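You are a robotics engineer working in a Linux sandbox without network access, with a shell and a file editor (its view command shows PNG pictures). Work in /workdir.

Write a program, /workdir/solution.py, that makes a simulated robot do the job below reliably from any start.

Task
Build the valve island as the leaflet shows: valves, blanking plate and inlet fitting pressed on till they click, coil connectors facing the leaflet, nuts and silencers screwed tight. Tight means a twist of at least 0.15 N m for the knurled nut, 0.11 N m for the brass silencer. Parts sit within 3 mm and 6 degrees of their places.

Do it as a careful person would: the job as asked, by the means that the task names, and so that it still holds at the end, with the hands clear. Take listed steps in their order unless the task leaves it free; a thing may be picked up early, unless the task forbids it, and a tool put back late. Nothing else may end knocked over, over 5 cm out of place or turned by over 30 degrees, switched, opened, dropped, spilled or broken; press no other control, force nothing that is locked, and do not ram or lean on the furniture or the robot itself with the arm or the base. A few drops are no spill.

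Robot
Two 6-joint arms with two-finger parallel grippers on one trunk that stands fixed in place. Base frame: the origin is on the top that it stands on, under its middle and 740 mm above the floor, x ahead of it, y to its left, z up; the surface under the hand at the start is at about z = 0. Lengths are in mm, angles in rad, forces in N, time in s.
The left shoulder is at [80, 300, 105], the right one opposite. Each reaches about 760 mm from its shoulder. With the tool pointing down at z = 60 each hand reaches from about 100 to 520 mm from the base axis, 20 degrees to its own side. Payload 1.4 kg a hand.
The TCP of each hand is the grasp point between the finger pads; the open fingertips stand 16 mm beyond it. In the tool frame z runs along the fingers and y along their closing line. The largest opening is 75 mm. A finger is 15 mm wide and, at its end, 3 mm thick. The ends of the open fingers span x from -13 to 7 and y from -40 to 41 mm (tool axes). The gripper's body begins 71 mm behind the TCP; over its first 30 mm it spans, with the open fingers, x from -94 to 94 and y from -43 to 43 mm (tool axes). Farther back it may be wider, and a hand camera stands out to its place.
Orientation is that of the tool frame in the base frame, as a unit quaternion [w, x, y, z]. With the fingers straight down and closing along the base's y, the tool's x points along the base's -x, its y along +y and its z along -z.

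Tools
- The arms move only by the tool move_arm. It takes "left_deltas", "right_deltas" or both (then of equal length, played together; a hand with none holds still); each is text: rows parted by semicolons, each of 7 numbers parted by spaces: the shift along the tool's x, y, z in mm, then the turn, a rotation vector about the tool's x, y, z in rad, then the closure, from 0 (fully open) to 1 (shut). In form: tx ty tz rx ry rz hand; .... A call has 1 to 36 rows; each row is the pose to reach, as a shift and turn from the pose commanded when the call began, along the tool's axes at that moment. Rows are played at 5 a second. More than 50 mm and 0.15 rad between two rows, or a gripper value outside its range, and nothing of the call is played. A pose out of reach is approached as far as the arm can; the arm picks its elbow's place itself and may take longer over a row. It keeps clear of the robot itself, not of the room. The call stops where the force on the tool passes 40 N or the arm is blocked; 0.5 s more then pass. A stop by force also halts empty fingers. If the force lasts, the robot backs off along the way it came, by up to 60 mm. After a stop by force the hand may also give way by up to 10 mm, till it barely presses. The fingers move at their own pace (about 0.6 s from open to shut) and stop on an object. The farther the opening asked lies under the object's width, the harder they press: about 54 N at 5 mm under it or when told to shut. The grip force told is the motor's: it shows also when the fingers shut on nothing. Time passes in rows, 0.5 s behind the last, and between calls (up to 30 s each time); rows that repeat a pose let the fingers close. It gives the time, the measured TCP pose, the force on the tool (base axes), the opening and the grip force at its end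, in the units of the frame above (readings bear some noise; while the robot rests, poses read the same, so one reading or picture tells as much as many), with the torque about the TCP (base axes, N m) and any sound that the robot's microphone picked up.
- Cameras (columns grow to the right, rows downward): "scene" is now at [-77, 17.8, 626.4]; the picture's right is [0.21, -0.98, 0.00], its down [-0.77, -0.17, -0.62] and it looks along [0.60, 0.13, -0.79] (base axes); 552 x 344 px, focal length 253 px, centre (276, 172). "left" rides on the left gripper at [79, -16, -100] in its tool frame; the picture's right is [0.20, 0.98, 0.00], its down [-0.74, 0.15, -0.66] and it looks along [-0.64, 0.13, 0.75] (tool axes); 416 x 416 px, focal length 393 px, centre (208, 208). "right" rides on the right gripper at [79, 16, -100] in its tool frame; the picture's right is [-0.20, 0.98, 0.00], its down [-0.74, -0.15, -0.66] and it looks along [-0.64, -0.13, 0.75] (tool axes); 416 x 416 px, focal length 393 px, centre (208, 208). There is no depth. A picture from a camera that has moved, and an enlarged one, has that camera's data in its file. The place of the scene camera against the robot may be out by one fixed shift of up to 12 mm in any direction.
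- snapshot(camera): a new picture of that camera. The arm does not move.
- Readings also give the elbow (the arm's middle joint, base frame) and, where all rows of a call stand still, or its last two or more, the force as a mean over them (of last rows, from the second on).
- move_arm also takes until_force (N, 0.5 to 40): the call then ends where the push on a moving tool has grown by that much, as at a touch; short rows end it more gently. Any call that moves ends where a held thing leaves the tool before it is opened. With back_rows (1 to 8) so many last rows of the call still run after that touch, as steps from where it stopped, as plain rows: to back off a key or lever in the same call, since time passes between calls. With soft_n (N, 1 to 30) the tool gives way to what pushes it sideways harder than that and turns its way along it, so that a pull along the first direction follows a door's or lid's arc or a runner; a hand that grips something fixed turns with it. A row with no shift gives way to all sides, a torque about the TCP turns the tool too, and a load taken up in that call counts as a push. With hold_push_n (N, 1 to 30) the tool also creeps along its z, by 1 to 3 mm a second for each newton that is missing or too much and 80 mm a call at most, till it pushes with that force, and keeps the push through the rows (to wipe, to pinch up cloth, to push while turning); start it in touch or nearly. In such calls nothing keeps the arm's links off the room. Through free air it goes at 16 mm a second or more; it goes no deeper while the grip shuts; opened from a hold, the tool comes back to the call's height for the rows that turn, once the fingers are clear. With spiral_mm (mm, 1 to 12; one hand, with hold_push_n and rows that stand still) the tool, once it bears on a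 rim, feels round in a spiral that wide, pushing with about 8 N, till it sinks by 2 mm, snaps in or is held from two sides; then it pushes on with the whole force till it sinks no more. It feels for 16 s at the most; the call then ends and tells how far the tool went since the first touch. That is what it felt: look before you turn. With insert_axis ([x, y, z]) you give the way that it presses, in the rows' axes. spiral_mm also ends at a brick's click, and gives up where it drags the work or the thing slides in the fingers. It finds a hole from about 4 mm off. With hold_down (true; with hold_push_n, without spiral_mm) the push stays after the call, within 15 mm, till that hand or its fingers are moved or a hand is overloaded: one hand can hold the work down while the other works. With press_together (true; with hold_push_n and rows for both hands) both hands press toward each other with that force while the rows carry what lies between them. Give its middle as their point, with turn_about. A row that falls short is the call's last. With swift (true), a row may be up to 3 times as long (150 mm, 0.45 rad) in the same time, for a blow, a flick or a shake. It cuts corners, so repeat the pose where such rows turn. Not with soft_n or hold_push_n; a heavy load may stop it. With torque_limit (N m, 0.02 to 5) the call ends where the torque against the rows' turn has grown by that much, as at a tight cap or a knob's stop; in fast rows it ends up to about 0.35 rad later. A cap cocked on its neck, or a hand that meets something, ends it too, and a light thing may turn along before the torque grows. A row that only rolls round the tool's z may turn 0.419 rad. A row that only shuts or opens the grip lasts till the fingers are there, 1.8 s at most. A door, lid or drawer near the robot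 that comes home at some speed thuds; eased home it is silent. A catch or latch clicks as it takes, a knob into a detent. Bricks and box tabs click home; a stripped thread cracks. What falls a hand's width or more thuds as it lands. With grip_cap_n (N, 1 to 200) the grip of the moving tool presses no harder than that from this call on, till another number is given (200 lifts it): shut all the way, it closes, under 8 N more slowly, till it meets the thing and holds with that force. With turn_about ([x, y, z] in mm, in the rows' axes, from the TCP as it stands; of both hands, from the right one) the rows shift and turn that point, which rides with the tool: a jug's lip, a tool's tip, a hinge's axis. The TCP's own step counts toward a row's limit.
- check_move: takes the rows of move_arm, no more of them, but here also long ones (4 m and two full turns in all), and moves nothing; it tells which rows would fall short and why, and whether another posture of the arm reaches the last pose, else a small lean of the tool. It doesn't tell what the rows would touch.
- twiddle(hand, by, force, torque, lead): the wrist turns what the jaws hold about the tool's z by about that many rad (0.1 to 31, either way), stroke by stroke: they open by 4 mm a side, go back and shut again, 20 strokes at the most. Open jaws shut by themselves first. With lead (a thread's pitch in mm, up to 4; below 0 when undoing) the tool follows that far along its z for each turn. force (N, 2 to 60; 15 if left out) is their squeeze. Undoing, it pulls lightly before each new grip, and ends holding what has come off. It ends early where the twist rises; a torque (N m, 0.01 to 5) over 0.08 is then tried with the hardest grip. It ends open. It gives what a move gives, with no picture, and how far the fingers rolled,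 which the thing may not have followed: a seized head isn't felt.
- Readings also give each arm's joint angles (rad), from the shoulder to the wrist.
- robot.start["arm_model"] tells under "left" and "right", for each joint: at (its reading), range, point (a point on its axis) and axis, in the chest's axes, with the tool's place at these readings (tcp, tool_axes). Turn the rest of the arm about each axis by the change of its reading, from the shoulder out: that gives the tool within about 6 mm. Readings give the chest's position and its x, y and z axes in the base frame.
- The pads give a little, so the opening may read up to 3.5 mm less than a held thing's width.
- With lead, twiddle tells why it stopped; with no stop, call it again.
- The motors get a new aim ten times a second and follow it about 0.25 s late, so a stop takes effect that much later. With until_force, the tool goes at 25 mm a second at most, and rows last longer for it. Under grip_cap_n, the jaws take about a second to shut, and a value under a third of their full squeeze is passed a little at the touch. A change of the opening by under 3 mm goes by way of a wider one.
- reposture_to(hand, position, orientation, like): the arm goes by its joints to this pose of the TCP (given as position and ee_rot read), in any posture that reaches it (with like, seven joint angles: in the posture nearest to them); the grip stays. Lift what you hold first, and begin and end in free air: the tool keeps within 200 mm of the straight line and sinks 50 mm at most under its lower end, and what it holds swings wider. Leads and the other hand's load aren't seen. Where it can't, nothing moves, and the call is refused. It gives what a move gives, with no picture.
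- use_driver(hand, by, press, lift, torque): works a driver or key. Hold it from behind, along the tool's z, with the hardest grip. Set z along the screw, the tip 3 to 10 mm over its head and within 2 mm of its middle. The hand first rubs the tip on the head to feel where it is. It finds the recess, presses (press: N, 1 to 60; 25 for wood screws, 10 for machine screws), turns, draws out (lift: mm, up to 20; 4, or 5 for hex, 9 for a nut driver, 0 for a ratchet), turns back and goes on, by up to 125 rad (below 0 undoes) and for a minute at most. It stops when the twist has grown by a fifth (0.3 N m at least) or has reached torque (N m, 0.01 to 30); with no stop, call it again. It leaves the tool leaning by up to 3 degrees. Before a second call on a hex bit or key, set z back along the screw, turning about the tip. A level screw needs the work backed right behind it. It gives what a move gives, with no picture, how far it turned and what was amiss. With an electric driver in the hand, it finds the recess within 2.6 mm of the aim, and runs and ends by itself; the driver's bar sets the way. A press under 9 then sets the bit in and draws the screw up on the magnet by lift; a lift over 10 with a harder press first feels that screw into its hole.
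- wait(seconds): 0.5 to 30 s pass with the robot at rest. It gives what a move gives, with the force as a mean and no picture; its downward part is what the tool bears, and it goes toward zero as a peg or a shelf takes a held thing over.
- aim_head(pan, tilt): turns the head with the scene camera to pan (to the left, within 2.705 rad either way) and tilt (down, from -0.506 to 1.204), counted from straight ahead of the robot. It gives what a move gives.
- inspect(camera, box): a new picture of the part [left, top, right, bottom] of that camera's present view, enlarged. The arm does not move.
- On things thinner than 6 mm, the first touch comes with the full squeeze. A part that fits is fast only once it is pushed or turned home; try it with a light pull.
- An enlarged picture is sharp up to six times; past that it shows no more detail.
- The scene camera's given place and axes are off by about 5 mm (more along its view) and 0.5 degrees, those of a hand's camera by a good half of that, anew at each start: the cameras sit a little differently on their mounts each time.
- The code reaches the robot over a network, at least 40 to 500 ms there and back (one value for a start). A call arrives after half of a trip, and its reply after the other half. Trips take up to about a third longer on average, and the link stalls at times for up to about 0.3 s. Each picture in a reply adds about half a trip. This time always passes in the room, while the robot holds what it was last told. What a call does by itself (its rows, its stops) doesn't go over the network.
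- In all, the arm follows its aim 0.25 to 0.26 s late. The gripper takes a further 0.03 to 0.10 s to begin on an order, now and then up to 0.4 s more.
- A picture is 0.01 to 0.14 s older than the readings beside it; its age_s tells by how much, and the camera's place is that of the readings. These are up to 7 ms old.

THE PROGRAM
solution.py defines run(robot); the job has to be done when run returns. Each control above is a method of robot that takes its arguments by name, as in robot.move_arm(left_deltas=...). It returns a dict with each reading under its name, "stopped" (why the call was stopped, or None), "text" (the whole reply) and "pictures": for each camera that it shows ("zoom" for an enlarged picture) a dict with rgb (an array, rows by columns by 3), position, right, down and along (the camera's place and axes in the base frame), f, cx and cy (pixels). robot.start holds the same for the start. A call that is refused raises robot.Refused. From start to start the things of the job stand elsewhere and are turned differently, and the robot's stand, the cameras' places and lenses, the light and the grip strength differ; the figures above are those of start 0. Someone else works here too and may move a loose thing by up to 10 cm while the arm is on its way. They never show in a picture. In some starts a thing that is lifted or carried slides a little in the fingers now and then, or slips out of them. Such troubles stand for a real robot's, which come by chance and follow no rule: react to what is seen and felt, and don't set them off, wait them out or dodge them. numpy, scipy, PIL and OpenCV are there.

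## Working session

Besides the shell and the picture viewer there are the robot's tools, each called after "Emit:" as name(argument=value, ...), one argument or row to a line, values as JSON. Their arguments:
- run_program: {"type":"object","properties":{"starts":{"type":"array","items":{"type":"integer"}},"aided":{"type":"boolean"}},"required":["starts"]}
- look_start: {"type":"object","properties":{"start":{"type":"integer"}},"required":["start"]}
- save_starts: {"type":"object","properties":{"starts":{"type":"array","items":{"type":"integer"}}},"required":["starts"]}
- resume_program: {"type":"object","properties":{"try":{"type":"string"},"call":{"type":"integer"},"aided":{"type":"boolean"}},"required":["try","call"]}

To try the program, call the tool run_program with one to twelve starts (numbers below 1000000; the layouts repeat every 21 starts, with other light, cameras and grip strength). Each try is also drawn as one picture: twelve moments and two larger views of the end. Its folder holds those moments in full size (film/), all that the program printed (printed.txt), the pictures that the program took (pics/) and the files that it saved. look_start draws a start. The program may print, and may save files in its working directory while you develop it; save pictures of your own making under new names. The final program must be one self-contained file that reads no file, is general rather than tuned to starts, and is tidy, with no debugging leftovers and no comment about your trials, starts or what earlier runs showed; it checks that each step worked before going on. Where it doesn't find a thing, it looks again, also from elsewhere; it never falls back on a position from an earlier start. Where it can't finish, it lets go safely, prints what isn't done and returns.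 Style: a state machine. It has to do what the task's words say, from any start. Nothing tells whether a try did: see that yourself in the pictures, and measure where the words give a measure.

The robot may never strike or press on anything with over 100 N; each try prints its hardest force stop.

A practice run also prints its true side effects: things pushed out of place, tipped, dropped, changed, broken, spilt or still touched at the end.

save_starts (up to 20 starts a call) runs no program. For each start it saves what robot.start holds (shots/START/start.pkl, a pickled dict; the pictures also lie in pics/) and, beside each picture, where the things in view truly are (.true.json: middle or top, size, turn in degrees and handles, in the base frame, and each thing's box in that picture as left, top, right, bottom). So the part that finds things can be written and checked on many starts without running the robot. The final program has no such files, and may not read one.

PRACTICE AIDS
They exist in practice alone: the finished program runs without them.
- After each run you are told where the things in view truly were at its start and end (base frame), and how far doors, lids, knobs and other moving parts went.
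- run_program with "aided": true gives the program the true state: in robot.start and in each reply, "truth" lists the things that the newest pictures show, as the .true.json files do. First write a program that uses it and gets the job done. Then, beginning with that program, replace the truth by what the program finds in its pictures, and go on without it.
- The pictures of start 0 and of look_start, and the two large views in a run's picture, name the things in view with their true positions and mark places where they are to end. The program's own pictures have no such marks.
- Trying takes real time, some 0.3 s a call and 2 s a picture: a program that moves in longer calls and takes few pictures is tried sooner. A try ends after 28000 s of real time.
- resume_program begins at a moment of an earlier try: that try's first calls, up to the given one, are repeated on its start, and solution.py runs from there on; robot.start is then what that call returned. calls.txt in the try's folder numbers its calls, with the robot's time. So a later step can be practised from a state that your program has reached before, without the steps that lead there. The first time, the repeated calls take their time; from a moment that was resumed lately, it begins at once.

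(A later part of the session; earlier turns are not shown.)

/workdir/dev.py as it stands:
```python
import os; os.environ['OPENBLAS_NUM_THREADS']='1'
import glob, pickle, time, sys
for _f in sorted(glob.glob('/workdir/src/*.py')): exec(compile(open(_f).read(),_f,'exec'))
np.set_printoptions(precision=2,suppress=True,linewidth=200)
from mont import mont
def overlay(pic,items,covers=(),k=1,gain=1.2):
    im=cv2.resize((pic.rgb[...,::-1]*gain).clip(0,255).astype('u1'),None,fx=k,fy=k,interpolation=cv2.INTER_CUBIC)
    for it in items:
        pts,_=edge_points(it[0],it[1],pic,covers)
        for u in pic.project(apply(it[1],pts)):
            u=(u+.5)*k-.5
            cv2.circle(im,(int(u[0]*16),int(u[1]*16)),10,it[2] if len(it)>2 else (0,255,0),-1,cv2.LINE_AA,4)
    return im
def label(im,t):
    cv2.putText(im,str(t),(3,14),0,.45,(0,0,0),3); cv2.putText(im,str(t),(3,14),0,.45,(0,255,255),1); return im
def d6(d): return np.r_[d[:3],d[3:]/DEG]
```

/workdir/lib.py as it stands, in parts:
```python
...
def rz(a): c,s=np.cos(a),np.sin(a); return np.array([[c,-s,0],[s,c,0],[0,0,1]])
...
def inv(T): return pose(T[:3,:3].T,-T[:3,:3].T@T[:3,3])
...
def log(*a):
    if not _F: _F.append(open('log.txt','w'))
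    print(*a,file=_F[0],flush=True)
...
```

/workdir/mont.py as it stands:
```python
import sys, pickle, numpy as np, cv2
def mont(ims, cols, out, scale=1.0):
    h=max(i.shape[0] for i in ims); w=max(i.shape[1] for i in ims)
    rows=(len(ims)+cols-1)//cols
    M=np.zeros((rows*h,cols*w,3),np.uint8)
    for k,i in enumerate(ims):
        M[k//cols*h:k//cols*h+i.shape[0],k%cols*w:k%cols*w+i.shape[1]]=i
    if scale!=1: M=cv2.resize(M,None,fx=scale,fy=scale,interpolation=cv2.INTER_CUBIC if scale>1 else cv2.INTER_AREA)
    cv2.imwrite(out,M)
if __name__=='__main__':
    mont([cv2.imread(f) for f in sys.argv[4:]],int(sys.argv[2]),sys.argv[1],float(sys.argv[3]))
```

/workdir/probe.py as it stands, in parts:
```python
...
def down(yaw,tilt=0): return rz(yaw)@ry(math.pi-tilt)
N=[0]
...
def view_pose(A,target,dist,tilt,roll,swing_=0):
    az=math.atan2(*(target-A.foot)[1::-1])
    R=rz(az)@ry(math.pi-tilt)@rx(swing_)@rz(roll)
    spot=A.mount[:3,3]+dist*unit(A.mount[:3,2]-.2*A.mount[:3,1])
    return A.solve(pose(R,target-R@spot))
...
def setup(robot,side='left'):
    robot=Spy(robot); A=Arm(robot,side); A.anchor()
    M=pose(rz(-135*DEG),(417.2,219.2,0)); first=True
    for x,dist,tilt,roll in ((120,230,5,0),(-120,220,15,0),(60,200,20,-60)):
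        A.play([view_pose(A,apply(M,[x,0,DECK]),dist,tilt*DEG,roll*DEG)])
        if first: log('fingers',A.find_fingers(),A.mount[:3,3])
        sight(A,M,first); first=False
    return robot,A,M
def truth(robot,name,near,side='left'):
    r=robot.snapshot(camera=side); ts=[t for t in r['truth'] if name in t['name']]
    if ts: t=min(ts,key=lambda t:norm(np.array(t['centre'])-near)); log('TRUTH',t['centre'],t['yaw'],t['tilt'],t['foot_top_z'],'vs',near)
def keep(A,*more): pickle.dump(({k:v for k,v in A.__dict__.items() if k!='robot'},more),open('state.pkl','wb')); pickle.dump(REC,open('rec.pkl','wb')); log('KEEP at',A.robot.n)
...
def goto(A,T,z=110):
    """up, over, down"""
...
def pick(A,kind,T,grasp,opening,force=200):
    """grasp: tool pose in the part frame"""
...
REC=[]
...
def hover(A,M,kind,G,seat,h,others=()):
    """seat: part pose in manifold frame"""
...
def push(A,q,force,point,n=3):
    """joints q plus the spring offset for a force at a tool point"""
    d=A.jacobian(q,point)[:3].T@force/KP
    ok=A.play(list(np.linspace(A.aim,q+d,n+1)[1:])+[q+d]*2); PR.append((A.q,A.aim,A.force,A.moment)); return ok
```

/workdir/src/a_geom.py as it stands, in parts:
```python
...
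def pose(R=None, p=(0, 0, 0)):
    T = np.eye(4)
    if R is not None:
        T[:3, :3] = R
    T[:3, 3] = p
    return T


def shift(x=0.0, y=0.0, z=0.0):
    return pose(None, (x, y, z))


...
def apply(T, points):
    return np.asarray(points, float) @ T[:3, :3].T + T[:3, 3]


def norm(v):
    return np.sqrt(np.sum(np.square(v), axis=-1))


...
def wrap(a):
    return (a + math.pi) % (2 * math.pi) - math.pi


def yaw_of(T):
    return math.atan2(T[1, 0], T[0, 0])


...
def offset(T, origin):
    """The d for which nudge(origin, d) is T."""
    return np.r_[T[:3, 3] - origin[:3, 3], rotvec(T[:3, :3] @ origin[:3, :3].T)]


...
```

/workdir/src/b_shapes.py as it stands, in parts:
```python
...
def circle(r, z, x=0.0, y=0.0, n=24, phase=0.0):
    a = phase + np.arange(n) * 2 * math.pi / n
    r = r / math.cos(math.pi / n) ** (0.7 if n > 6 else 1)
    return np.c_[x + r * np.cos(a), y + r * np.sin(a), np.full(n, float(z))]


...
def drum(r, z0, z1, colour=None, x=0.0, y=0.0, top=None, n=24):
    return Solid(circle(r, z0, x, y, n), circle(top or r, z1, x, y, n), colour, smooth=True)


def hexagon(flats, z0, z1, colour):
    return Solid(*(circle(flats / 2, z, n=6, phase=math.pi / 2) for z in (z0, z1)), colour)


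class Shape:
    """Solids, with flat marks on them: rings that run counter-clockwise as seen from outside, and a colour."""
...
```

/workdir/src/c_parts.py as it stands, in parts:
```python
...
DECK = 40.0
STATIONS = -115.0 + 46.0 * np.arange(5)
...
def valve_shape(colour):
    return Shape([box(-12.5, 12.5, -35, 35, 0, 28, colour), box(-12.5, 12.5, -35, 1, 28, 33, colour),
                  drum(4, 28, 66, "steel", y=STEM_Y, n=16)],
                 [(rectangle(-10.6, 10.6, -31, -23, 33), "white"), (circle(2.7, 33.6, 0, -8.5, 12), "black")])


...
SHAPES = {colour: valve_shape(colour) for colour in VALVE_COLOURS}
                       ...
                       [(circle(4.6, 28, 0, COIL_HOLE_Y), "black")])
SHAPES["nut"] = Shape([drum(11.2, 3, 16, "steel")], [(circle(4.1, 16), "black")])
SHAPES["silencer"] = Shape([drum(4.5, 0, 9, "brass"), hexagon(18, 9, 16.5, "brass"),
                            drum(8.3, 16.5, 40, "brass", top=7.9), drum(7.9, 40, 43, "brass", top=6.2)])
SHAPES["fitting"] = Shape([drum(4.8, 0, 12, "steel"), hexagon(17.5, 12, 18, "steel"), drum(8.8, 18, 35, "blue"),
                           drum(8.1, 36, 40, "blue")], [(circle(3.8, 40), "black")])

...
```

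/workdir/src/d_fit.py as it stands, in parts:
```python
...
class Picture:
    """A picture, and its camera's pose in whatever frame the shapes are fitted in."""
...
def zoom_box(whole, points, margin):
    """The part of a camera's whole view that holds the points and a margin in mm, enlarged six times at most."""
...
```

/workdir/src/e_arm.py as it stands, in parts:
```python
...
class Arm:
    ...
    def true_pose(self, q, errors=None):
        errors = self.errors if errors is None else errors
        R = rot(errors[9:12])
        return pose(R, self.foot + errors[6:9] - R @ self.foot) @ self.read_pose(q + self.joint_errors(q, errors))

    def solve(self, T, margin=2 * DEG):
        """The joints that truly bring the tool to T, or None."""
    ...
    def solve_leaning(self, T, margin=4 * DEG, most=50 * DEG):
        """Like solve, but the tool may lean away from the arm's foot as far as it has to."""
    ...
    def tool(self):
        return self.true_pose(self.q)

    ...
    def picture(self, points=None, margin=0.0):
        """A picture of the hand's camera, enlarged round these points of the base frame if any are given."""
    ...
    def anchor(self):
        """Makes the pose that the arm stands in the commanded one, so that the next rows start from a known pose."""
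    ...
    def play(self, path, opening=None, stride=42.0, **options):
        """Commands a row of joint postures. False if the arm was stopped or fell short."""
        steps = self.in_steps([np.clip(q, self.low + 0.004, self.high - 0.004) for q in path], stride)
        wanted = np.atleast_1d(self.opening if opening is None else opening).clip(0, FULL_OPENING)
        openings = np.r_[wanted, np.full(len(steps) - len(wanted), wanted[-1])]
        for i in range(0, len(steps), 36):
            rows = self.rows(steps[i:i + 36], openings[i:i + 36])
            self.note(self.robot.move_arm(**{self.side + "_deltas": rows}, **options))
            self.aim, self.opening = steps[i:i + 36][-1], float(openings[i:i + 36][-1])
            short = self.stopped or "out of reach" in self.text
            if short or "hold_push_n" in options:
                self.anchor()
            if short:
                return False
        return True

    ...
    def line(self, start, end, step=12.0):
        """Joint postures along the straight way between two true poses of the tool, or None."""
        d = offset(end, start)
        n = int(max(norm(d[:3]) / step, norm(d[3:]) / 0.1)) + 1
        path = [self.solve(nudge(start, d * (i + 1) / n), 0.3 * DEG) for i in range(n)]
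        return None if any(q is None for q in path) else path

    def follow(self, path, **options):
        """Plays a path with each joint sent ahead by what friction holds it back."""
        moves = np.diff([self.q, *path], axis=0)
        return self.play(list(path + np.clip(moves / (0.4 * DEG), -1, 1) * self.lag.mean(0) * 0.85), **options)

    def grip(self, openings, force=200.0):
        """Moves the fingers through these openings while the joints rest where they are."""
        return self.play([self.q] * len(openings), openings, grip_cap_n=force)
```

```bash
cd /workdir; d=$(ls -d runs/*|tail -1); grep -v "w 2[89]\|w 30" $d/log.txt | cut -c1-150
```

```text
   #1 move_arm {'grip_cap_n': 10} t 35.4 F [1.7, -2.5, 1.3] M [-0.06, -0.04, 0.02] w 15.9 12.7 
stroke 0 10 lag [-0.169 -0.888  0.993 -0.249  0.188  2.318] pos [ 0.684  0.383 29.733]
back pos [-1.221  1.239 27.858]
TRUTH [301.0, 103.0, 57.0] 21.0 0 [35.0, 78.0] vs [300.873 102.425  40.226]
   #5 move_arm {'grip_cap_n': 10} t 44.0 F [-0.8, -0.7, 0.7] M [0.01, -0.02, 0.05] w 17.7 12.1 
   #6 move_arm {'grip_cap_n': 10} t 49.6 F [1.0, -2.0, 0.6] M [-0.01, -0.04, 0.06] w 17.4 11.7 
stroke 1 10 lag [-0.278 -1.087  0.831  0.011 -0.515  2.081] pos [-0.153 -0.695 26.622]
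back pos [-1.324  0.297 26.433]
TRUTH [301.0, 103.0, 56.0] -158.0 0 [34.0, 77.0] vs [300.873 102.425  40.226]
   #10 move_arm {'grip_cap_n': 10} t 58.3 F [0.5, -2.0, 0.6] M [0.0, -0.04, 0.03] w 17.7 13.0 
   #11 move_arm {'grip_cap_n': 10} t 63.8 F [-0.2, -2.1, 1.4] M [0.02, -0.04, 0.03] w 15.9 9.4 
stroke 2 10 lag [-0.219 -0.884  1.062 -0.284 -0.13   2.324] pos [ 0.327 -0.104 28.211]
back pos [-1.35   0.159 25.817]
TRUTH [301.0, 103.0, 55.0] 22.0 0 [34.0, 77.0] vs [300.873 102.425  40.226]
   #15 move_arm {'grip_cap_n': 10} t 71.9 F [0.2, 0.0, -0.2] M [-0.01, 0.01, 0.04] w 19.7 0.1 
   #16 move_arm {'grip_cap_n': 10} t 77.5 F [0.3, -1.9, 1.9] M [0.05, -0.04, 0.02] w 15.9 9.6 
stroke 3 10 lag [-0.143 -0.829  0.973 -0.236 -0.016  2.194] pos [ 0.217 -0.142 27.414]
back pos [-2.094  0.635 25.953]
TRUTH [301.0, 103.0, 54.0] -158.0 0 [33.0, 76.0] vs [300.873 102.425  40.226]
   #20 move_arm {'grip_cap_n': 10} t 86.1 F [1.1, -1.1, -0.2] M [0.04, 0.0, 0.03] w 17.7 11.7 
   #21 move_arm {'grip_cap_n': 10} t 91.6 F [0.1, -1.8, 0.6] M [-0.02, -0.11, 0.04] w 15.9 12.7 
stroke 4 10 lag [-0.085 -0.775  0.836 -0.047 -0.206  2.185] pos [-0.279 -0.887 26.639]
back pos [-2.707 -0.061 24.577]
TRUTH [301.0, 103.0, 54.0] 22.0 0 [32.0, 75.0] vs [300.873 102.425  40.226]
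   #25 move_arm {'grip_cap_n': 10} t 99.2 F [1.1, -0.1, 0.0] M [0.01, 0.0, 0.05] w 20.9 0.1 
   #26 move_arm {'grip_cap_n': 10} t 104.8 F [0.0, -0.9, 0.3] M [-0.06, -0.11, 0.04] w 15.9 13.2 
stroke 5 10 lag [-0.11  -1.066  1.069 -0.228 -0.027  2.496] pos [ 0.138 -0.403 26.188]
back pos [-1.619 -0.042 25.79 ]
TRUTH [301.0, 103.0, 53.0] -158.0 0 [31.0, 74.0] vs [300.873 102.425  40.226]
   #30 move_arm {'grip_cap_n': 10} t 113.3 F [-1.0, 0.3, -0.2] M [-0.09, -0.06, -0.02] w 16.2 6.2 
   #31 move_arm {'grip_cap_n': 10} t 119.1 F [2.3, -2.4, 0.7] M [-0.01, -0.05, 0.07] w 16.2 6.9 
stroke 6 10 lag [-0.292 -1.054  0.864 -0.244  0.338  1.661] pos [ 1.201  1.597 25.668]
back pos [-2.077  1.45  25.317]
TRUTH [301.0, 103.0, 53.0] 146.0 0 [31.0, 74.0] vs [300.873 102.425  40.226]
   #35 move_arm {'grip_cap_n': 10} t 127.3 F [-0.5, -0.5, 0.8] M [-0.03, -0.03, 0.05] w 16.2 7.4 
   #36 move_arm {'grip_cap_n': 10} t 132.9 F [1.1, -2.3, 1.4] M [0.03, -0.03, 0.06] w 16.5 9.2 
stroke 7 10 lag [-0.451 -0.8    0.729  0.026  0.259  2.479] pos [ 1.536  2.134 26.401]
back pos [ 1.381  0.703 28.913]
TRUTH [301.0, 103.0, 53.0] 144.0 0 [31.0, 74.0] vs [300.873 102.425  40.226]
   #40 move_arm {'grip_cap_n': 6} t 139.4 F [-0.3, 0.2, -0.7] M [0.03, -0.03, 0.03] w 20.3 0.1 
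   #41 move_arm {'grip_cap_n': 6} t 141.2 F [2.3, -1.7, 2.1] M [-0.03, 0.0, 0.07] w 16.2 9.2 
stroke 8 6 lag [-0.338 -0.752  1.066 -0.473  0.027  2.459] pos [-0.826 -0.543 27.894]
back pos [ 0.078  0.916 28.623]
TRUTH [301.0, 103.0, 53.0] 144.0 0 [31.0, 74.0] vs [300.873 102.425  40.226]
   #45 move_arm {'grip_cap_n': 15} t 146.2 F [-0.6, 0.9, -0.3] M [-0.05, 0.03, 0.04] w 15.9 13.8 
   #46 move_arm {'grip_cap_n': 15} t 148.0 F [0.9, -1.6, 2.5] M [0.02, -0.02, 0.14] w 15.7 12.8 
stroke 9 15 lag [-0.31  -0.863  1.361 -0.484 -0.094  2.568] pos [-0.225 -1.835 28.344]
back pos [-1.099  0.603 28.359]
TRUTH [301.0, 103.0, 53.0] 138.0 0 [31.0, 74.0] vs [300.873 102.425  40.226]
   #50 move_arm {'grip_cap_n': 20} t 153.0 F [-1.1, 0.3, -0.6] M [0.0, -0.04, 0.01] w 15.7 17.8 
   #51 move_arm {'grip_cap_n': 20} t 154.7 F [0.8, -3.3, 1.2] M [0.02, 0.01, 0.11] w 15.7 17.9 
stroke 10 20 lag [-0.342 -0.66   1.084  0.106 -0.507  2.589] pos [ 0.03  -3.419 27.89 ]
back pos [-0.867 -0.463 28.107]
TRUTH [301.0, 103.0, 53.0] 133.0 0 [31.0, 74.0] vs [300.873 102.425  40.226]
   #55 move_arm {'grip_cap_n': 25} t 159.3 F [-0.7, 0.2, -0.1] M [0.02, -0.01, -0.02] w 15.7 22.9 
   #56 move_arm {'grip_cap_n': 25} t 161.1 F [1.1, -1.9, 2.1] M [-0.03, 0.03, 0.21] w 15.7 23.4 
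stroke 11 25 lag [-0.219 -0.933  1.402 -0.089 -0.22   3.249] pos [ 0.077 -3.852 27.822]
back pos [-0.052 -0.961 28.829]
TRUTH [301.0, 103.0, 53.0] 125.0 0 [31.0, 74.0] vs [300.873 102.425  40.226]
   #60 move_arm {'grip_cap_n': 30} t 165.5 F [-1.3, -0.2, 0.4] M [0.0, -0.02, 0.09] w 15.7 19.2 
   #61 move_arm {'grip_cap_n': 30} t 167.3 F [1.4, -2.4, 4.4] M [-0.04, 0.04, 0.29] w 15.7 31.8 
stroke 12 30 lag [-0.289 -0.841  1.538  0.107 -0.517  3.649] pos [ 0.633 -5.271 28.602]
back pos [-0.841 -0.791 28.245]
TRUTH [301.0, 103.0, 53.0] 125.0 0 [31.0, 74.0] vs [300.873 102.425  40.226]
   #65 move_arm {'grip_cap_n': 40} t 172.2 F [-1.2, 0.7, 0.6] M [-0.01, 0.0, 0.04] w 15.4 35.7 
   #66 move_arm {'grip_cap_n': 40} t 174.0 F [1.6, -3.2, 1.9] M [0.01, 0.05, 0.35] w 15.4 36.4 
stroke 13 40 lag [-0.399 -0.744  1.255  0.322 -0.501  3.969] pos [ 0.492 -4.5   27.957]
back pos [-0.316  0.095 28.211]
TRUTH [301.0, 103.0, 53.0] 125.0 0 [31.0, 74.0] vs [300.873 102.425  40.226]
   #70 move_arm {'grip_cap_n': 200} t 179.0 F [-1.4, 0.3, 0.1] M [0.01, -0.04, 0.03] w 15.4 50.3 
   #71 move_arm {'grip_cap_n': 200} t 180.7 F [2.1, -2.4, 2.3] M [-0.06, 0.05, 0.44] w 15.4 50.4 
stroke 14 200 lag [-0.533 -0.946  1.501 -0.082 -0.412  4.55 ] pos [ 0.232 -3.377 28.033]
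back pos [-1.618 -0.064 28.126]
TRUTH [301.0, 103.0, 53.0] 125.0 0 [31.0, 74.0] vs [300.873 102.425  40.226]
```

```bash
cd /workdir
cat >> probe.py <<'EOF'
def present(A,G):
    robot=A.robot; q0=A.solve_leaning(shift(z=70)@A.tool); A.play([q0])
    q1=np.array([q0[0]/DEG,-20,105,40,0,0])*DEG; A.play([q1])
    for sw in (0,60):
        A.play([np.array([-75,-20,105,-15,sw,0])*DEG]); c=apply(A.tool@G,[0,0,10])
        d=c-[-85,0,620]; robot.aim_head(pan=math.atan2(d[1],d[0]),tilt=math.atan2(-d[2],norm(d[:2])))
        p=Picture(robot.snapshot(camera='scene')['pictures']['scene'])
        p=Picture(robot.inspect(camera='scene',box=zoom_box(p,c,45))['pictures']['zoom']); N[0]+=1; cv2.imwrite('u%03d.png'%N[0],p.rgb[...,::-1])
    A.play([q1,q0])
def insert(A,M,kind,G,seat,h,forces,others=(),name=None):
    L,G=hover(A,M,kind,G,seat,h,others)
    A.follow(A.line(A.tool,L@shift(z=-1)@seat@inv(G),2)); log('down',d6(offset(inv(L)@A.tool@G,seat)))
    for F in forces:
        push(A,A.q,-F*UP,G[:3,3]); log('push',F,d6(offset(inv(L)@A.tool@G,seat)))
    push(A,A.q,0*UP,G[:3,3]); truth(A.robot,name or kind,(M@seat)[:3,3]); return L,G
def release(A):
    A.grip([A.width+12]); A.follow([A.solve_leaning(shift(z=z)@A.tool,DEG) for z in (8,16,25,40)])
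EOF
cat > solution.py <<'EOF'
import sys; sys.path.insert(0,'/workdir')
from probe import *
def run(robot):
    robot,A,M=setup(robot)
    G=pick(A,'fitting',pose(rz((91-180)*DEG),(472,387,0)),pose(down(90*DEG,10*DEG),(0,0,33)),40); present(A,G)
    insert(A,M,'fitting',G,pose(rz(20*DEG),(118,0,DECK-12)),16,(3,6,9,12,16,20)); release(A)
    G=pick(A,'red',pose(rz(-131*DEG),(332,321,0)),pose(down(90*DEG,20*DEG),(0,-5,23)),44); present(A,G)
    seat=shift(STATIONS[1],0,DECK)
    insert(A,M,'red',G,seat,11,(3,6,10)); release(A); others=[(SHAPES['red'],seat)]
    G=pick(A,'coil',pose(rz(-86*DEG),(189,86,0)),pose(down(90*DEG,20*DEG),(0,-7,22)),44); present(A,G)
    s2=seat@shift(0,26,28)
    insert(A,M,'coil',G,s2,42,(3,6),others); release(A); others+=[(SHAPES['coil'],s2)]
    truth(robot,'coil',(M@s2)[:3,3])
    G=pick(A,'nut',pose(rz(-140*DEG),(252,28,0)),pose(down(90*DEG,20*DEG),(0,-2,19)),44); present(A,G)
    s3=seat@shift(0,20,56)
    L,G=insert(A,M,'nut',G,s3,14,(3,),others)
    keep(A,M,L,G,s3)
EOF
```

```text
(no output)
```

Emit:
run_program(
  starts=[12],
  aided=true,
)

```text
start 12: the program ran to its end; ended at 207 s after 141 calls; force stops 0; side effects: vi nut3 is still touched; picture: runs/019_start12/film.png
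truly, at the start (base frame, mm): solenoid coil middle [189.0, 86.0, 14.0], turned -86.0 degrees; solenoid coil middle [243.0, 239.0, 14.0], turned 96.0 degrees; solenoid coil middle [351.0, 70.0, 14.0], turned -71.0 degrees; solenoid coil middle [365.0, -156.0, 14.0], turned 155.0 degrees; blue valve middle [379.0, 493.0, 33.0], turned 15.0 degrees; knurled nut middle [120.0, -30.0, 8.0], turned -1.0 degrees; red valve middle [332.0, 321.0, 33.0], turned -131.0 degrees; knurled nut middle [479.0, 166.0, 8.0], turned -68.0 degrees; green valve middle [651.0, 332.0, 33.0], turned -19.0 degrees; knurled nut middle [155.0, -70.0, 8.0], turned 25.0 degrees; yellow valve middle [780.0, 536.0, 33.0], turned 60.0 degrees; knurled nut middle [252.0, 28.0, 8.0], turned -178.0 degrees; brass silencer middle [699.0, 397.0, 22.0], turned -70.0 degrees; brass silencer middle [303.0, -30.0, 22.0], turned -172.0 degrees; blue inlet fitting middle [472.0, 387.0, 20.0], turned 91.0 degrees; blanking plate middle [538.0, 460.0, 8.0], turned 92.0 degrees
truly, at the end (base frame, mm): solenoid coil middle [461.0, 233.0, 52.0], turned 118.0 degrees; solenoid coil middle [243.0, 239.0, 14.0], turned 96.0 degrees; solenoid coil middle [351.0, 70.0, 14.0], turned -71.0 degrees; solenoid coil middle [365.0, -156.0, 14.0], turned 155.0 degrees; knurled nut middle [120.0, -30.0, 8.0], turned -1.0 degrees; red valve middle [328.0, 355.0, 33.0], turned 73.0 degrees; knurled nut middle [479.0, 166.0, 8.0], turned -68.0 degrees; green valve middle [651.0, 332.0, 33.0], turned -19.0 degrees; knurled nut middle [155.0, -70.0, 8.0], turned 25.0 degrees; knurled nut middle [477.0, 254.0, 103.0], turned -173.0 degrees; brass silencer middle [303.0, -30.0, 22.0], turned -172.0 degrees; blue inlet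 fitting middle [327.0, 137.0, 60.0], turned 64.0 degrees; leaflet middle [703.0, 36.0, 133.0], turned -131.0 degrees
```

```bash
cd /workdir; d=$(ls -d runs/*|tail -1); tail -n +12 $d/log.txt | grep -v "^   #.*[0-9] $" | cut -c1-170; python3 mont.py tmp/a.png 4 .8 $d/u*.png;  python3 mont.py tmp/b.png 6 .65 $(ls $d/o*.png | tail -n +4 | grep -v hover)
```

```text
look fitting 0.42 0.51 [ 1.471  1.212 -0.855  0.092  0.27   1.05 ]
at grasp [-0.896  0.036 -0.893  0.024  0.319  0.059]
in hand 0.58 [-4.335  0.874  3.714 -0.565 -2.256 -1.23 ] abs [ 0.277  0.789 35.373 -0.412  7.476 -1.22 ] sd [0.157 0.08  0.146 0.13  0.151 0.966] w 16.8
landed [-1.974  1.569 -3.725  0.384  0.564  0.049]
in hand 0.59 [-0.35   0.668  0.469 -0.726  0.1    2.097] abs [-0.073  1.457 35.842 -1.275  7.559  0.827] sd [0.228 0.102 0.232 0.183 0.229 0.671] w 16.8
hover 1.00 man [ 0.11   0.672 -0.068  0.214  0.141  0.274] err [ 0.026 -2.708 18.012 -0.817  0.728 -2.216]
landed [-0.646 -0.408 -1.336  0.197  0.26   0.027]
in hand 0.66 [-0.556  0.348  0.409 -0.553 -0.329 -0.538] abs [-0.629  1.805 36.251 -1.793  7.24   0.249] sd [0.239 0.132 0.23  0.217 0.248 0.668] w 16.8
hover 1.00 man [-0.251  0.646 -0.298  0.19   0.267  0.241] err [ 0.019  0.531 14.336 -0.125  0.622  0.674]
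landed [ 1.115 -0.055 -1.007  0.121 -0.113  0.224]
in hand 0.69 [-0.01  -0.233 -0.012  0.403 -0.033  0.457] abs [-0.639  1.572 36.239 -1.42   7.198  0.731] sd [0.261 0.122 0.237 0.19  0.253 0.693] w 16.8
hover 1.00 man [ 0.098  0.832 -0.002  0.25   0.18   0.278] err [-0.232  0.746 14.934  0.14  -0.244 -0.316]
landed [-0.546 -0.134 -0.259 -0.13  -0.062  0.037]
in hand 0.72 [ 0.152  0.04  -0.108 -0.011  0.071 -0.087] abs [-0.487  1.612 36.131 -1.425  7.271  0.644] sd [0.243 0.12  0.237 0.199 0.241 0.641] w 16.8
hover 1.00 man [-0.241  0.608 -0.148  0.183  0.242  0.27 ] err [ 0.17  -0.358 15.783  0.063  0.017  0.131]
down [-0.048 -0.123  7.605  0.328  0.19   0.208]
push 3 [ 0.221 -0.024  7.694  0.335  0.216  0.046]
push 6 [ 0.126 -0.2    7.708  0.268  0.263  0.046]
push 9 [ 0.058 -0.264  7.703  0.261  0.267  0.053]
push 12 [-0.285 -0.457  7.696  0.147  0.349  0.065]
push 16 [-0.337 -0.548  7.785  0.095  0.332  0.073]
push 20 [-0.17  -0.731  7.532 -0.035  0.442  0.066]
TRUTH [328.0, 137.0, 60.0] 64.0 2 [40.0, 81.0] vs [333.761 135.761  28.   ]
look red 0.53 0.81 [-1.404  1.088  2.046 -0.29   0.158  0.315]
at grasp [-0.637  0.016 -0.743 -0.069  0.417 -0.078]
in hand 0.69 [-0.146 -0.657  0.938 -0.172  0.458  0.164] abs [ 2.377 -0.593 23.341 -0.384 20.254 -0.021] sd [0.098 0.072 0.08  0.089 0.084 0.067] w 25.5
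   #57 move_arm {} t 80.2 F [0.8, 0.6, -0.2] M [-0.02, -0.04, -0.12] w 0.0 34.1 heard: thud | stopped in row 8 (left hand): the held thing left the tool; the commanded po
landed [-0.977 -0.189  1.995  0.161 -0.246 -0.064]
in hand 0.40 [-0.106  1.495  0.157 -2.623 -0.442 -1.672] abs [ 2.271  0.901 23.499 -2.683 19.812 -2.14 ] sd [0.417 0.432 0.784 0.439 0.492 0.4  ] w 0.0
hover 0.99 man [ 0.407 -0.629  0.332 -0.259 -0.143 -0.194] err [-0.739 -1.077 18.656  0.21   2.256  2.604]
landed [ 0.905  0.964  2.055 -0.09  -0.306 -0.068]
in hand 0.40 [ 0.125 -0.885 -0.724  2.555 -0.462 -0.563] abs [ 2.396  0.016 22.774 -0.049 19.405 -2.265] sd [0.443 0.508 0.668 0.442 0.433 0.758] w 0.0
hover 0.99 man [ 0.341 -0.493  0.475 -0.325 -0.17  -0.206] err [-0.401 -0.255 13.616  0.571 -2.432 -0.383]
down [-0.353 -2.623 -5.253 -0.516 -0.514 -0.125]
push 3 [-0.993 -3.223 -5.257 -0.552 -0.603  0.029]
push 6 [-1.074 -3.471 -5.164 -0.654 -0.589  0.041]
push 10 [-1.102 -3.739 -5.328 -0.734 -0.668  0.087]
TRUTH [328.0, 355.0, 33.0] 73.0 0 [0.0, 66.0] vs [465.99 267.99  40.  ]
look coil 0.50 0.88 [ 2.887 -0.735 -1.47  -0.113 -0.1    0.493]
at grasp [-0.787  0.032 -1.28   0.194  0.367 -0.326]
in hand 0.78 [-1.173  0.629  1.004 -1.154 -0.969 -1.231] abs [-1.257  0.65  22.735 -0.82  18.801 -1.618] sd [0.092 0.073 0.062 0.094 0.068 0.171] w 23.2
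landed [-0.635  0.456  1.826  0.076 -0.286 -0.155]
in hand 0.75 [-0.003 -0.009  0.199  0.066  0.129  0.176] abs [-1.26   0.641 22.934 -0.785 18.929 -1.432] sd [0.153 0.15  0.11  0.136 0.142 0.313] w 23.2
hover 1.00 man [ 1.294 -0.762  0.069  0.088  0.067 -0.085] err [ 0.45  -2.485 49.598  0.131  0.24  -0.259]
landed [ 0.348  0.001  0.733  0.123 -0.185 -0.109]
in hand 0.70 [-0.008  0.001 -0.038  0.022 -0.079 -0.028] abs [-1.268  0.641 22.896 -0.757 18.851 -1.456] sd [0.139 0.131 0.112 0.128 0.135 0.209] w 23.2
hover 1.00 man [ 1.265 -0.633  0.309  0.11  -0.006 -0.141] err [-0.334  0.352 42.434  0.085  0.118 -0.033]
down [ 0.251 -1.551 -4.318 -0.462 -0.488  0.184]
push 3 [ 0.994 -1.384 -5.355 -0.679 -0.544  0.109]
push 6 [  2.967  -4.117 -14.845  -1.9    -1.453   0.089]
TRUTH [478.0, 252.0, 70.0] -136.0 4 [54.0, 86.0] vs [484.375 249.606  68.   ]
TRUTH [461.0, 233.0, 52.0] 118.0 90 [40.0, 64.0] vs [484.375 249.606  68.   ]
look nut 0.52 0.77 [ 0.288 -1.525  1.545 -0.347 -0.046  0.129]
at grasp [-1.109  1.341 -2.246  0.491  0.355 -0.044]
in hand 0.74 [-1.621  0.377  2.138  0.346  1.115  0.843] abs [ 0.415 -0.165 19.275  0.236 20.512  0.954] sd [0.301 0.245 0.212 0.225 0.228 1.465] w 21.5
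landed [-0.178 -0.393  1.39  -0.018  0.043  0.262]
in hand 0.70 [-0.937  0.207  0.731  0.085  0.045  1.236] abs [-0.522  0.041 20.006  0.099 20.559  2.192] sd [0.495 0.337 0.314 0.322 0.303 1.845] w 21.5
hover 0.00 man [0. 0. 0. 0. 0. 0.] err [ 0.172  1.281 21.034 -0.071  0.309 -0.925]
landed [-0.59   0.855  1.847  0.039 -0.093  0.119]
in hand 0.76 [-0.714  0.197  0.775  0.365 -0.291  1.209] abs [-1.236  0.239 20.781  0.237 20.263  3.454] sd [0.457 0.31  0.289 0.316 0.296 1.774] w 21.5
hover 1.00 man [ 0.512 -0.513  0.193  0.049 -0.003 -0.063] err [-0.514 -0.953 15.145  0.364  0.152 -1.078]
landed [-0.183 -0.403  0.074  0.039  0.06  -0.052]
in hand 0.73 [ 0.181 -0.1   -0.084 -0.08  -2.25   0.439] abs [-1.055  0.139 20.696  0.013 18.017  3.874] sd [0.411 0.265 0.258 0.337 0.322 1.817] w 21.5
hover 1.00 man [ 0.566 -0.568  0.072  0.06   0.003 -0.076] err [ 0.513 -0.151 14.213  2.177  0.342 -0.409]
landed [ 0.877 -0.286  2.332  0.061 -0.578 -0.09 ]
in hand 0.70 [-0.399  0.02   0.4    0.156 -0.236 -0.064] abs [-1.454  0.159 21.097  0.169 17.777  3.834] sd [0.376 0.243 0.254 0.364 0.334 1.814] w 21.5
hover 1.00 man [ 0.638 -0.64  -0.108  0.066  0.016 -0.086] err [-0.466  1.181 16.269  0.625  0.306 -0.066]
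down [ 0.942 -0.574 -0.789  0.08  -0.12  -0.006]
push 3 [ 1.23  -0.948 -1.899 -0.091 -0.317  0.039]
TRUTH [477.0, 254.0, 103.0] -173.0 2 [95.0, 112.0] vs [480.133 253.848  96.   ]
KEEP at 141
```

View /workdir/tmp/a.png

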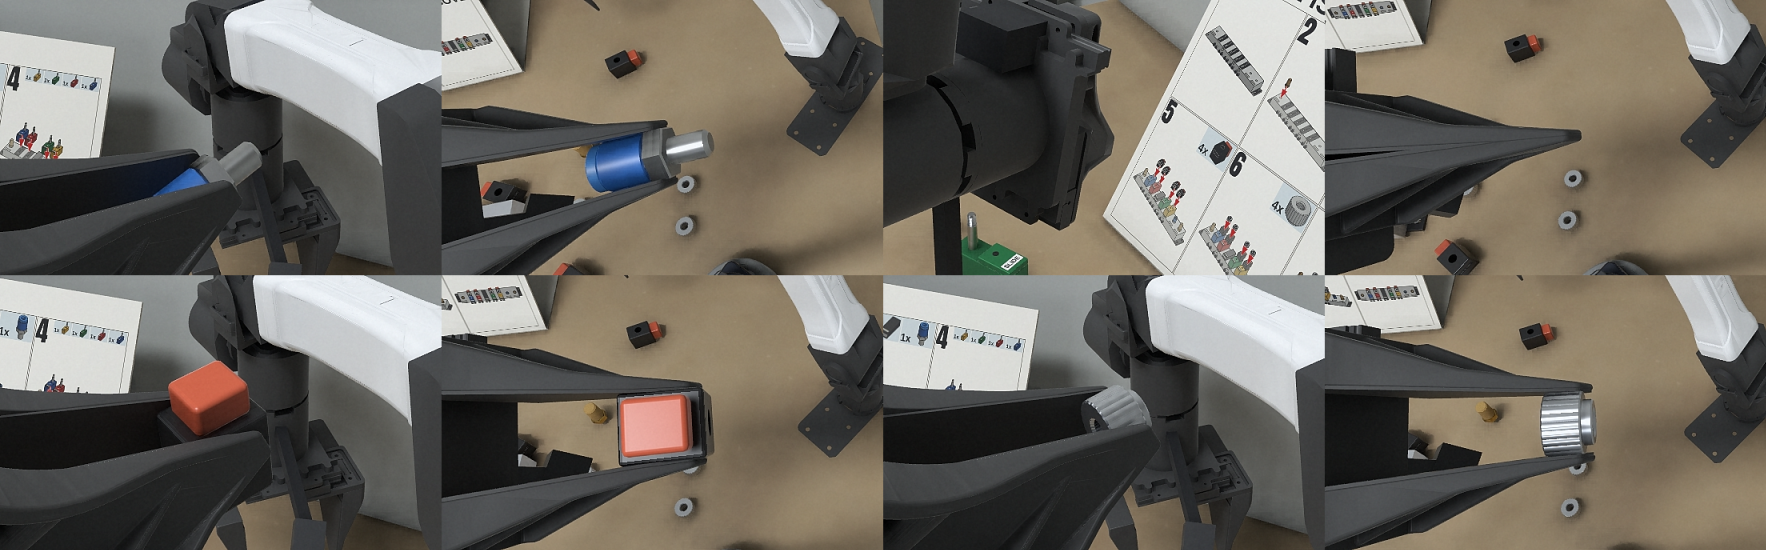

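View /workdir/tmp/b.png

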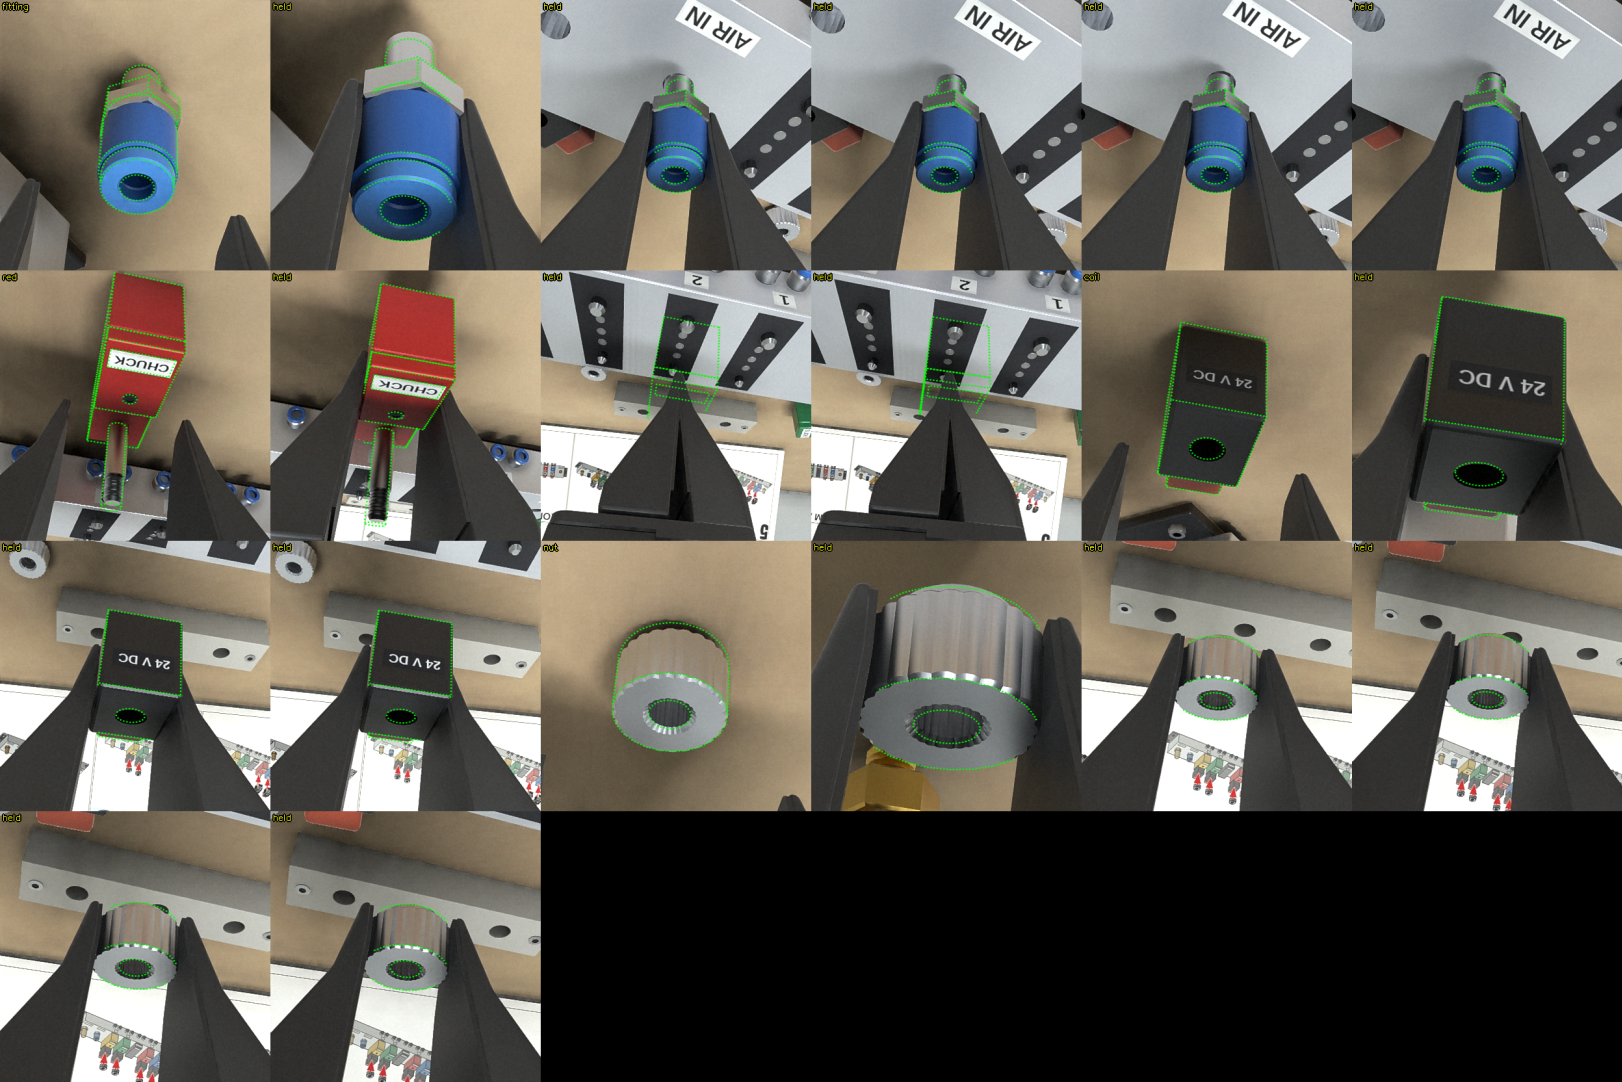

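```bash
cd /workdir; grep -n "#5[3-8] " runs/019_start12/log.txt
```

```text
68:   #53 move_arm {} t 74.7 F [-0.9, 0.3, -2.6] M [0.01, -0.02, -0.01] w 25.5 50.3 
70:   #55 move_arm {} t 75.8 F [0.8, -0.3, -2.5] M [0.03, -0.01, 0.03] w 25.5 49.9 
71:   #56 move_arm {} t 78.2 F [-0.3, -0.3, -2.2] M [-0.04, 0.06, -0.03] w 25.5 49.8 
72:   #57 move_arm {} t 80.2 F [0.8, 0.6, -0.2] M [-0.02, -0.04, -0.12] w 0.0 34.1 heard: thud | stopped in row 8 (left hand): the held thing left the tool; the commanded pose is now the measured one
73:   #58 reposture_to {} t 80.9 F [0.2, -0.3, -0.2] M [-0.02, 0.02, -0.03] w 0.0 33.5 
```

```bash
cd /workdir; python3 - <<'EOF'
from dev import *
fs=sorted(glob.glob('runs/019_start12/u*.png'))
ims=[]
for i,(cx,cy),ang in ((1,(260,195),-12.5),(5,(280,193),0),(7,(308,185),0)):
    im=cv2.imread(fs[i]); M=cv2.getRotationMatrix2D((cx,cy),ang,3); M[:,2]+=np.array([270-cx,180-cy])
    ims.append((cv2.warpAffine(im,M,(540,360),flags=cv2.INTER_CUBIC)*1.3).clip(0,255).astype('u1'))
mont(ims,3,'tmp/a.png')
EOF
```

```text
(no output)
```

View /workdir/tmp/a.png

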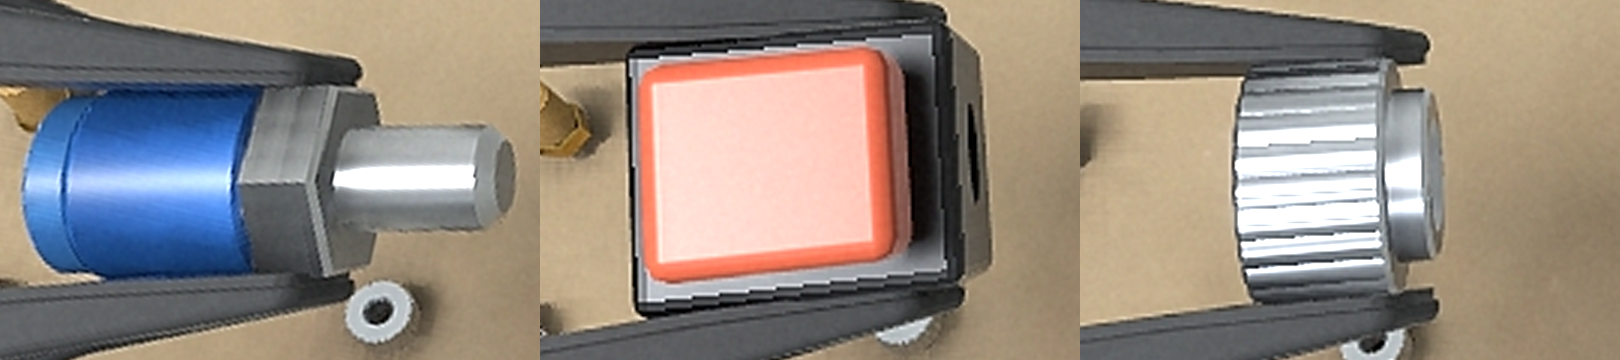

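```bash
cd /workdir; python3 - <<'EOF'
s=open('src/c_parts.py').read()
s=s.replace('''Shape([drum(11.2, 3, 16, "steel")], [(circle(4.1, 16), "black")])''','''Shape([drum(8, 0, 4, "steel"), drum(11.2, 4, 15.6, "steel")], [(circle(5.2, 16), "black")])''')
s=s.replace('''Shape([drum(4.8, 0, 12, "steel"), hexagon(17.5, 12, 18, "steel"), drum(8.8, 18, 35, "blue"),
                           drum(8.1, 36, 40, "blue")], [(circle(3.8, 40), "black")])''','''Shape([drum(4.8, 1.5, 15, "steel"), hexagon(17.5, 15.4, 21.6, "steel"), drum(8.8, 21.6, 36, "blue"),
                           drum(8.2, 37.4, 39.7, "blue")], [(circle(4.0, 40), "black")])''')
s=s.replace('''box(-12.5, 12.5, -35, 35, 0, 28, colour), box(-12.5, 12.5, -35, 1, 28, 33, colour)''','''box(-12.8, 12.8, -34.8, 34.8, 0.2, 27.8, colour), box(-12.8, 12.8, -34.8, 1, 27.8, 32.8, colour)''').replace('drum(4, 28, 66,','drum(3.9, 27.8, 64.8,')
open('src/c_parts.py','w').write(s)
s=open('src/e_arm.py').read()
s=s.replace('''            if short or "hold_push_n" in options:
                self.anchor()
            if short:
                return False''','''            if short:
                self.aim = self.q.copy()
                return False''')
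open('src/e_arm.py','w').write(s)
EOF
cat >> probe.py <<'EOF'
def screw(A,c,G,tilt,half,name,drop,caps):
    az=math.atan2(*(c-A.foot)[1::-1]); z=(A.tool@G)[2,3]+16; grip=apply(G,[0,0,16])*[1,0,1]
    def at(psi,z): return A.solve(pose(down(az+psi*DEG,tilt*DEG),(c[0],c[1],z))@shift(*-grip),0)
    psi=wrap(yaw_of(A.tool)+math.pi-az)/DEG; caps=list(caps); cap=caps.pop(0); zmin=z-drop
    for i in range(25):
        if i: A.grip([0,0],cap)
        z1=max(z-.5,zmin); n=int((psi+half)/7.5)+1
        A.follow([at(a,b) for a,b in zip(np.linspace(psi,-half,n+1)[1:],np.linspace(z,z1,n))],grip_cap_n=cap); z=z1
        log('stroke',i,cap,'Mz',A.moment[2],'F',A.force,'w',A.width,'pos',apply(A.tool,grip)-c); tight=A.moment[2]>.13
        A.grip([35]); psi=half
        A.follow([at(a,z) for a in np.linspace(-half,psi,10)[1:]])
        truth(A.robot,name,c)
        if tight:
            if not caps: break
            cap=caps.pop(0)
def tour(A,M,targets):
    out=[]
    for name,c,r in targets:
        c=apply(M,c)
        for tilt,roll,sw in ((10,0,0),(35,0,0),(20,-70,0),(20,70,0),(25,-110,10),(25,110,-10),(30,40,-10),(-15,0,0)):
            q=view_pose(A,c,190,tilt*DEG,roll*DEG,sw*DEG)
            if q is None: continue
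            T=A.true_pose(q); T[2,3]=max(T[2,3],c[2]+55); q=A.solve(T)
            if q is None: continue
            goto(A,T,150); A.play([q]); out.append((name,A.picture(),A.picture(c,r*1.7),A.picture(c,r)))
    pickle.dump(out,open('tour.pkl','wb'))
EOF
cat > solution.py <<'EOF'
import sys; sys.path.insert(0,'/workdir')
from probe import *
def run(robot):
    robot,A,M=setup(robot)
    G=pick(A,'red',pose(rz(-131*DEG),(332,321,0)),pose(down(90*DEG,20*DEG),(0,-5,23)),44)
    seat=shift(STATIONS[1],0,DECK)
    insert(A,M,'red',G,seat,11,(3,6,10)); release(A); others=[(SHAPES['red'],seat)]
    G=pick(A,'coil',pose(rz(-86*DEG),(189,86,0)),pose(down(90*DEG,20*DEG),(0,-7,22)),44)
    s2=seat@shift(0,26,28)
    insert(A,M,'coil',G,s2,42,(3,6),others); release(A); others+=[(SHAPES['coil'],s2)]
    truth(robot,'coil',(M@s2)[:3,3])
    G=pick(A,'nut',pose(rz(-140*DEG),(252,28,0)),pose(down(90*DEG,20*DEG),(0,-2,19)),44)
    s3=seat@shift(0,20,56)
    L,G=insert(A,M,'nut',G,s3,14,(3,),others)
    keep(A,M,L,G,s3)
    screw(A,(L@s3)[:3,3],G,20,55,'nut',5,(20,30,40,200)); release(A)
    truth(robot,'coil',(M@s2)[:3,3])
    G=pick(A,'fitting',pose(rz((91-180)*DEG),(472,387,0)),pose(down(90*DEG,10*DEG),(0,0,35)),40)
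    insert(A,M,'fitting',G,pose(rz(20*DEG),(118,0,DECK-15)),19,(3,6,9,12,16,20)); release(A)
    G=pick(A,'silencer',pose(rz((-172+120)*DEG),(303,-30,0)),pose(down(90*DEG,0),(0,0,33)),40)
    seat=pose(rz(20*DEG),(165,0,DECK-4))
    L,G=insert(A,M,'silencer',G,seat,8,(3,))
    screw(A,(L@seat)[:3,3],G,0,95,'silencer',4,(30,)); release(A)
    A.opening=75
    tour(A,M,[('valve',[STATIONS[1],5,78],42),('ends',[141,0,55],40)])
    pickle.dump(REC,open('rec.pkl','wb'))
EOF
```

```text
(no output)
```

Emit:
run_program(
  starts=[33],
  aided=true,
)

```text
start 33: the program ran to its end; ended at 677 s after 346 calls; force stops 0; side effects: none; picture: runs/020_start33/film.png
truly, at the start (base frame, mm): solenoid coil middle [189.0, 86.0, 14.0], turned -86.0 degrees; solenoid coil middle [243.0, 239.0, 14.0], turned 96.0 degrees; solenoid coil middle [351.0, 70.0, 14.0], turned -71.0 degrees; solenoid coil middle [365.0, -156.0, 14.0], turned 155.0 degrees; blue valve middle [379.0, 493.0, 33.0], turned 15.0 degrees; knurled nut middle [120.0, -30.0, 8.0], turned -1.0 degrees; red valve middle [332.0, 321.0, 33.0], turned -131.0 degrees; knurled nut middle [479.0, 166.0, 8.0], turned -68.0 degrees; green valve middle [651.0, 332.0, 33.0], turned -19.0 degrees; knurled nut middle [155.0, -70.0, 8.0], turned 25.0 degrees; yellow valve middle [780.0, 536.0, 33.0], turned 60.0 degrees; knurled nut middle [252.0, 28.0, 8.0], turned -178.0 degrees; brass silencer middle [699.0, 397.0, 22.0], turned -70.0 degrees; brass silencer middle [303.0, -30.0, 22.0], turned -172.0 degrees; blue inlet fitting middle [472.0, 387.0, 20.0], turned 91.0 degrees; blanking plate middle [538.0, 460.0, 8.0], turned 92.0 degrees
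truly, at the end (base frame, mm): solenoid coil middle [498.0, 277.0, 55.0], turned -130.0 degrees; solenoid coil middle [243.0, 239.0, 14.0], turned 96.0 degrees; solenoid coil middle [351.0, 70.0, 14.0], turned -71.0 degrees; solenoid coil middle [365.0, -156.0, 14.0], turned 155.0 degrees; knurled nut middle [120.0, -30.0, 8.0], turned -1.0 degrees; knurled nut middle [479.0, 166.0, 8.0], turned -68.0 degrees; green valve middle [651.0, 332.0, 33.0], turned -19.0 degrees; knurled nut middle [155.0, -70.0, 8.0], turned 25.0 degrees; yellow valve middle [780.0, 536.0, 33.0], turned 60.0 degrees; brass silencer middle [699.0, 397.0, 22.0], turned -70.0 degrees; brass silencer middle [301.0, 103.0, 53.0], turned 125.0 degrees; blue inlet fitting middle [334.0, 136.0, 46.0], turned 65.0 degrees; leaflet middle [703.0, 36.0, 133.0], turned -131.0 degrees
```

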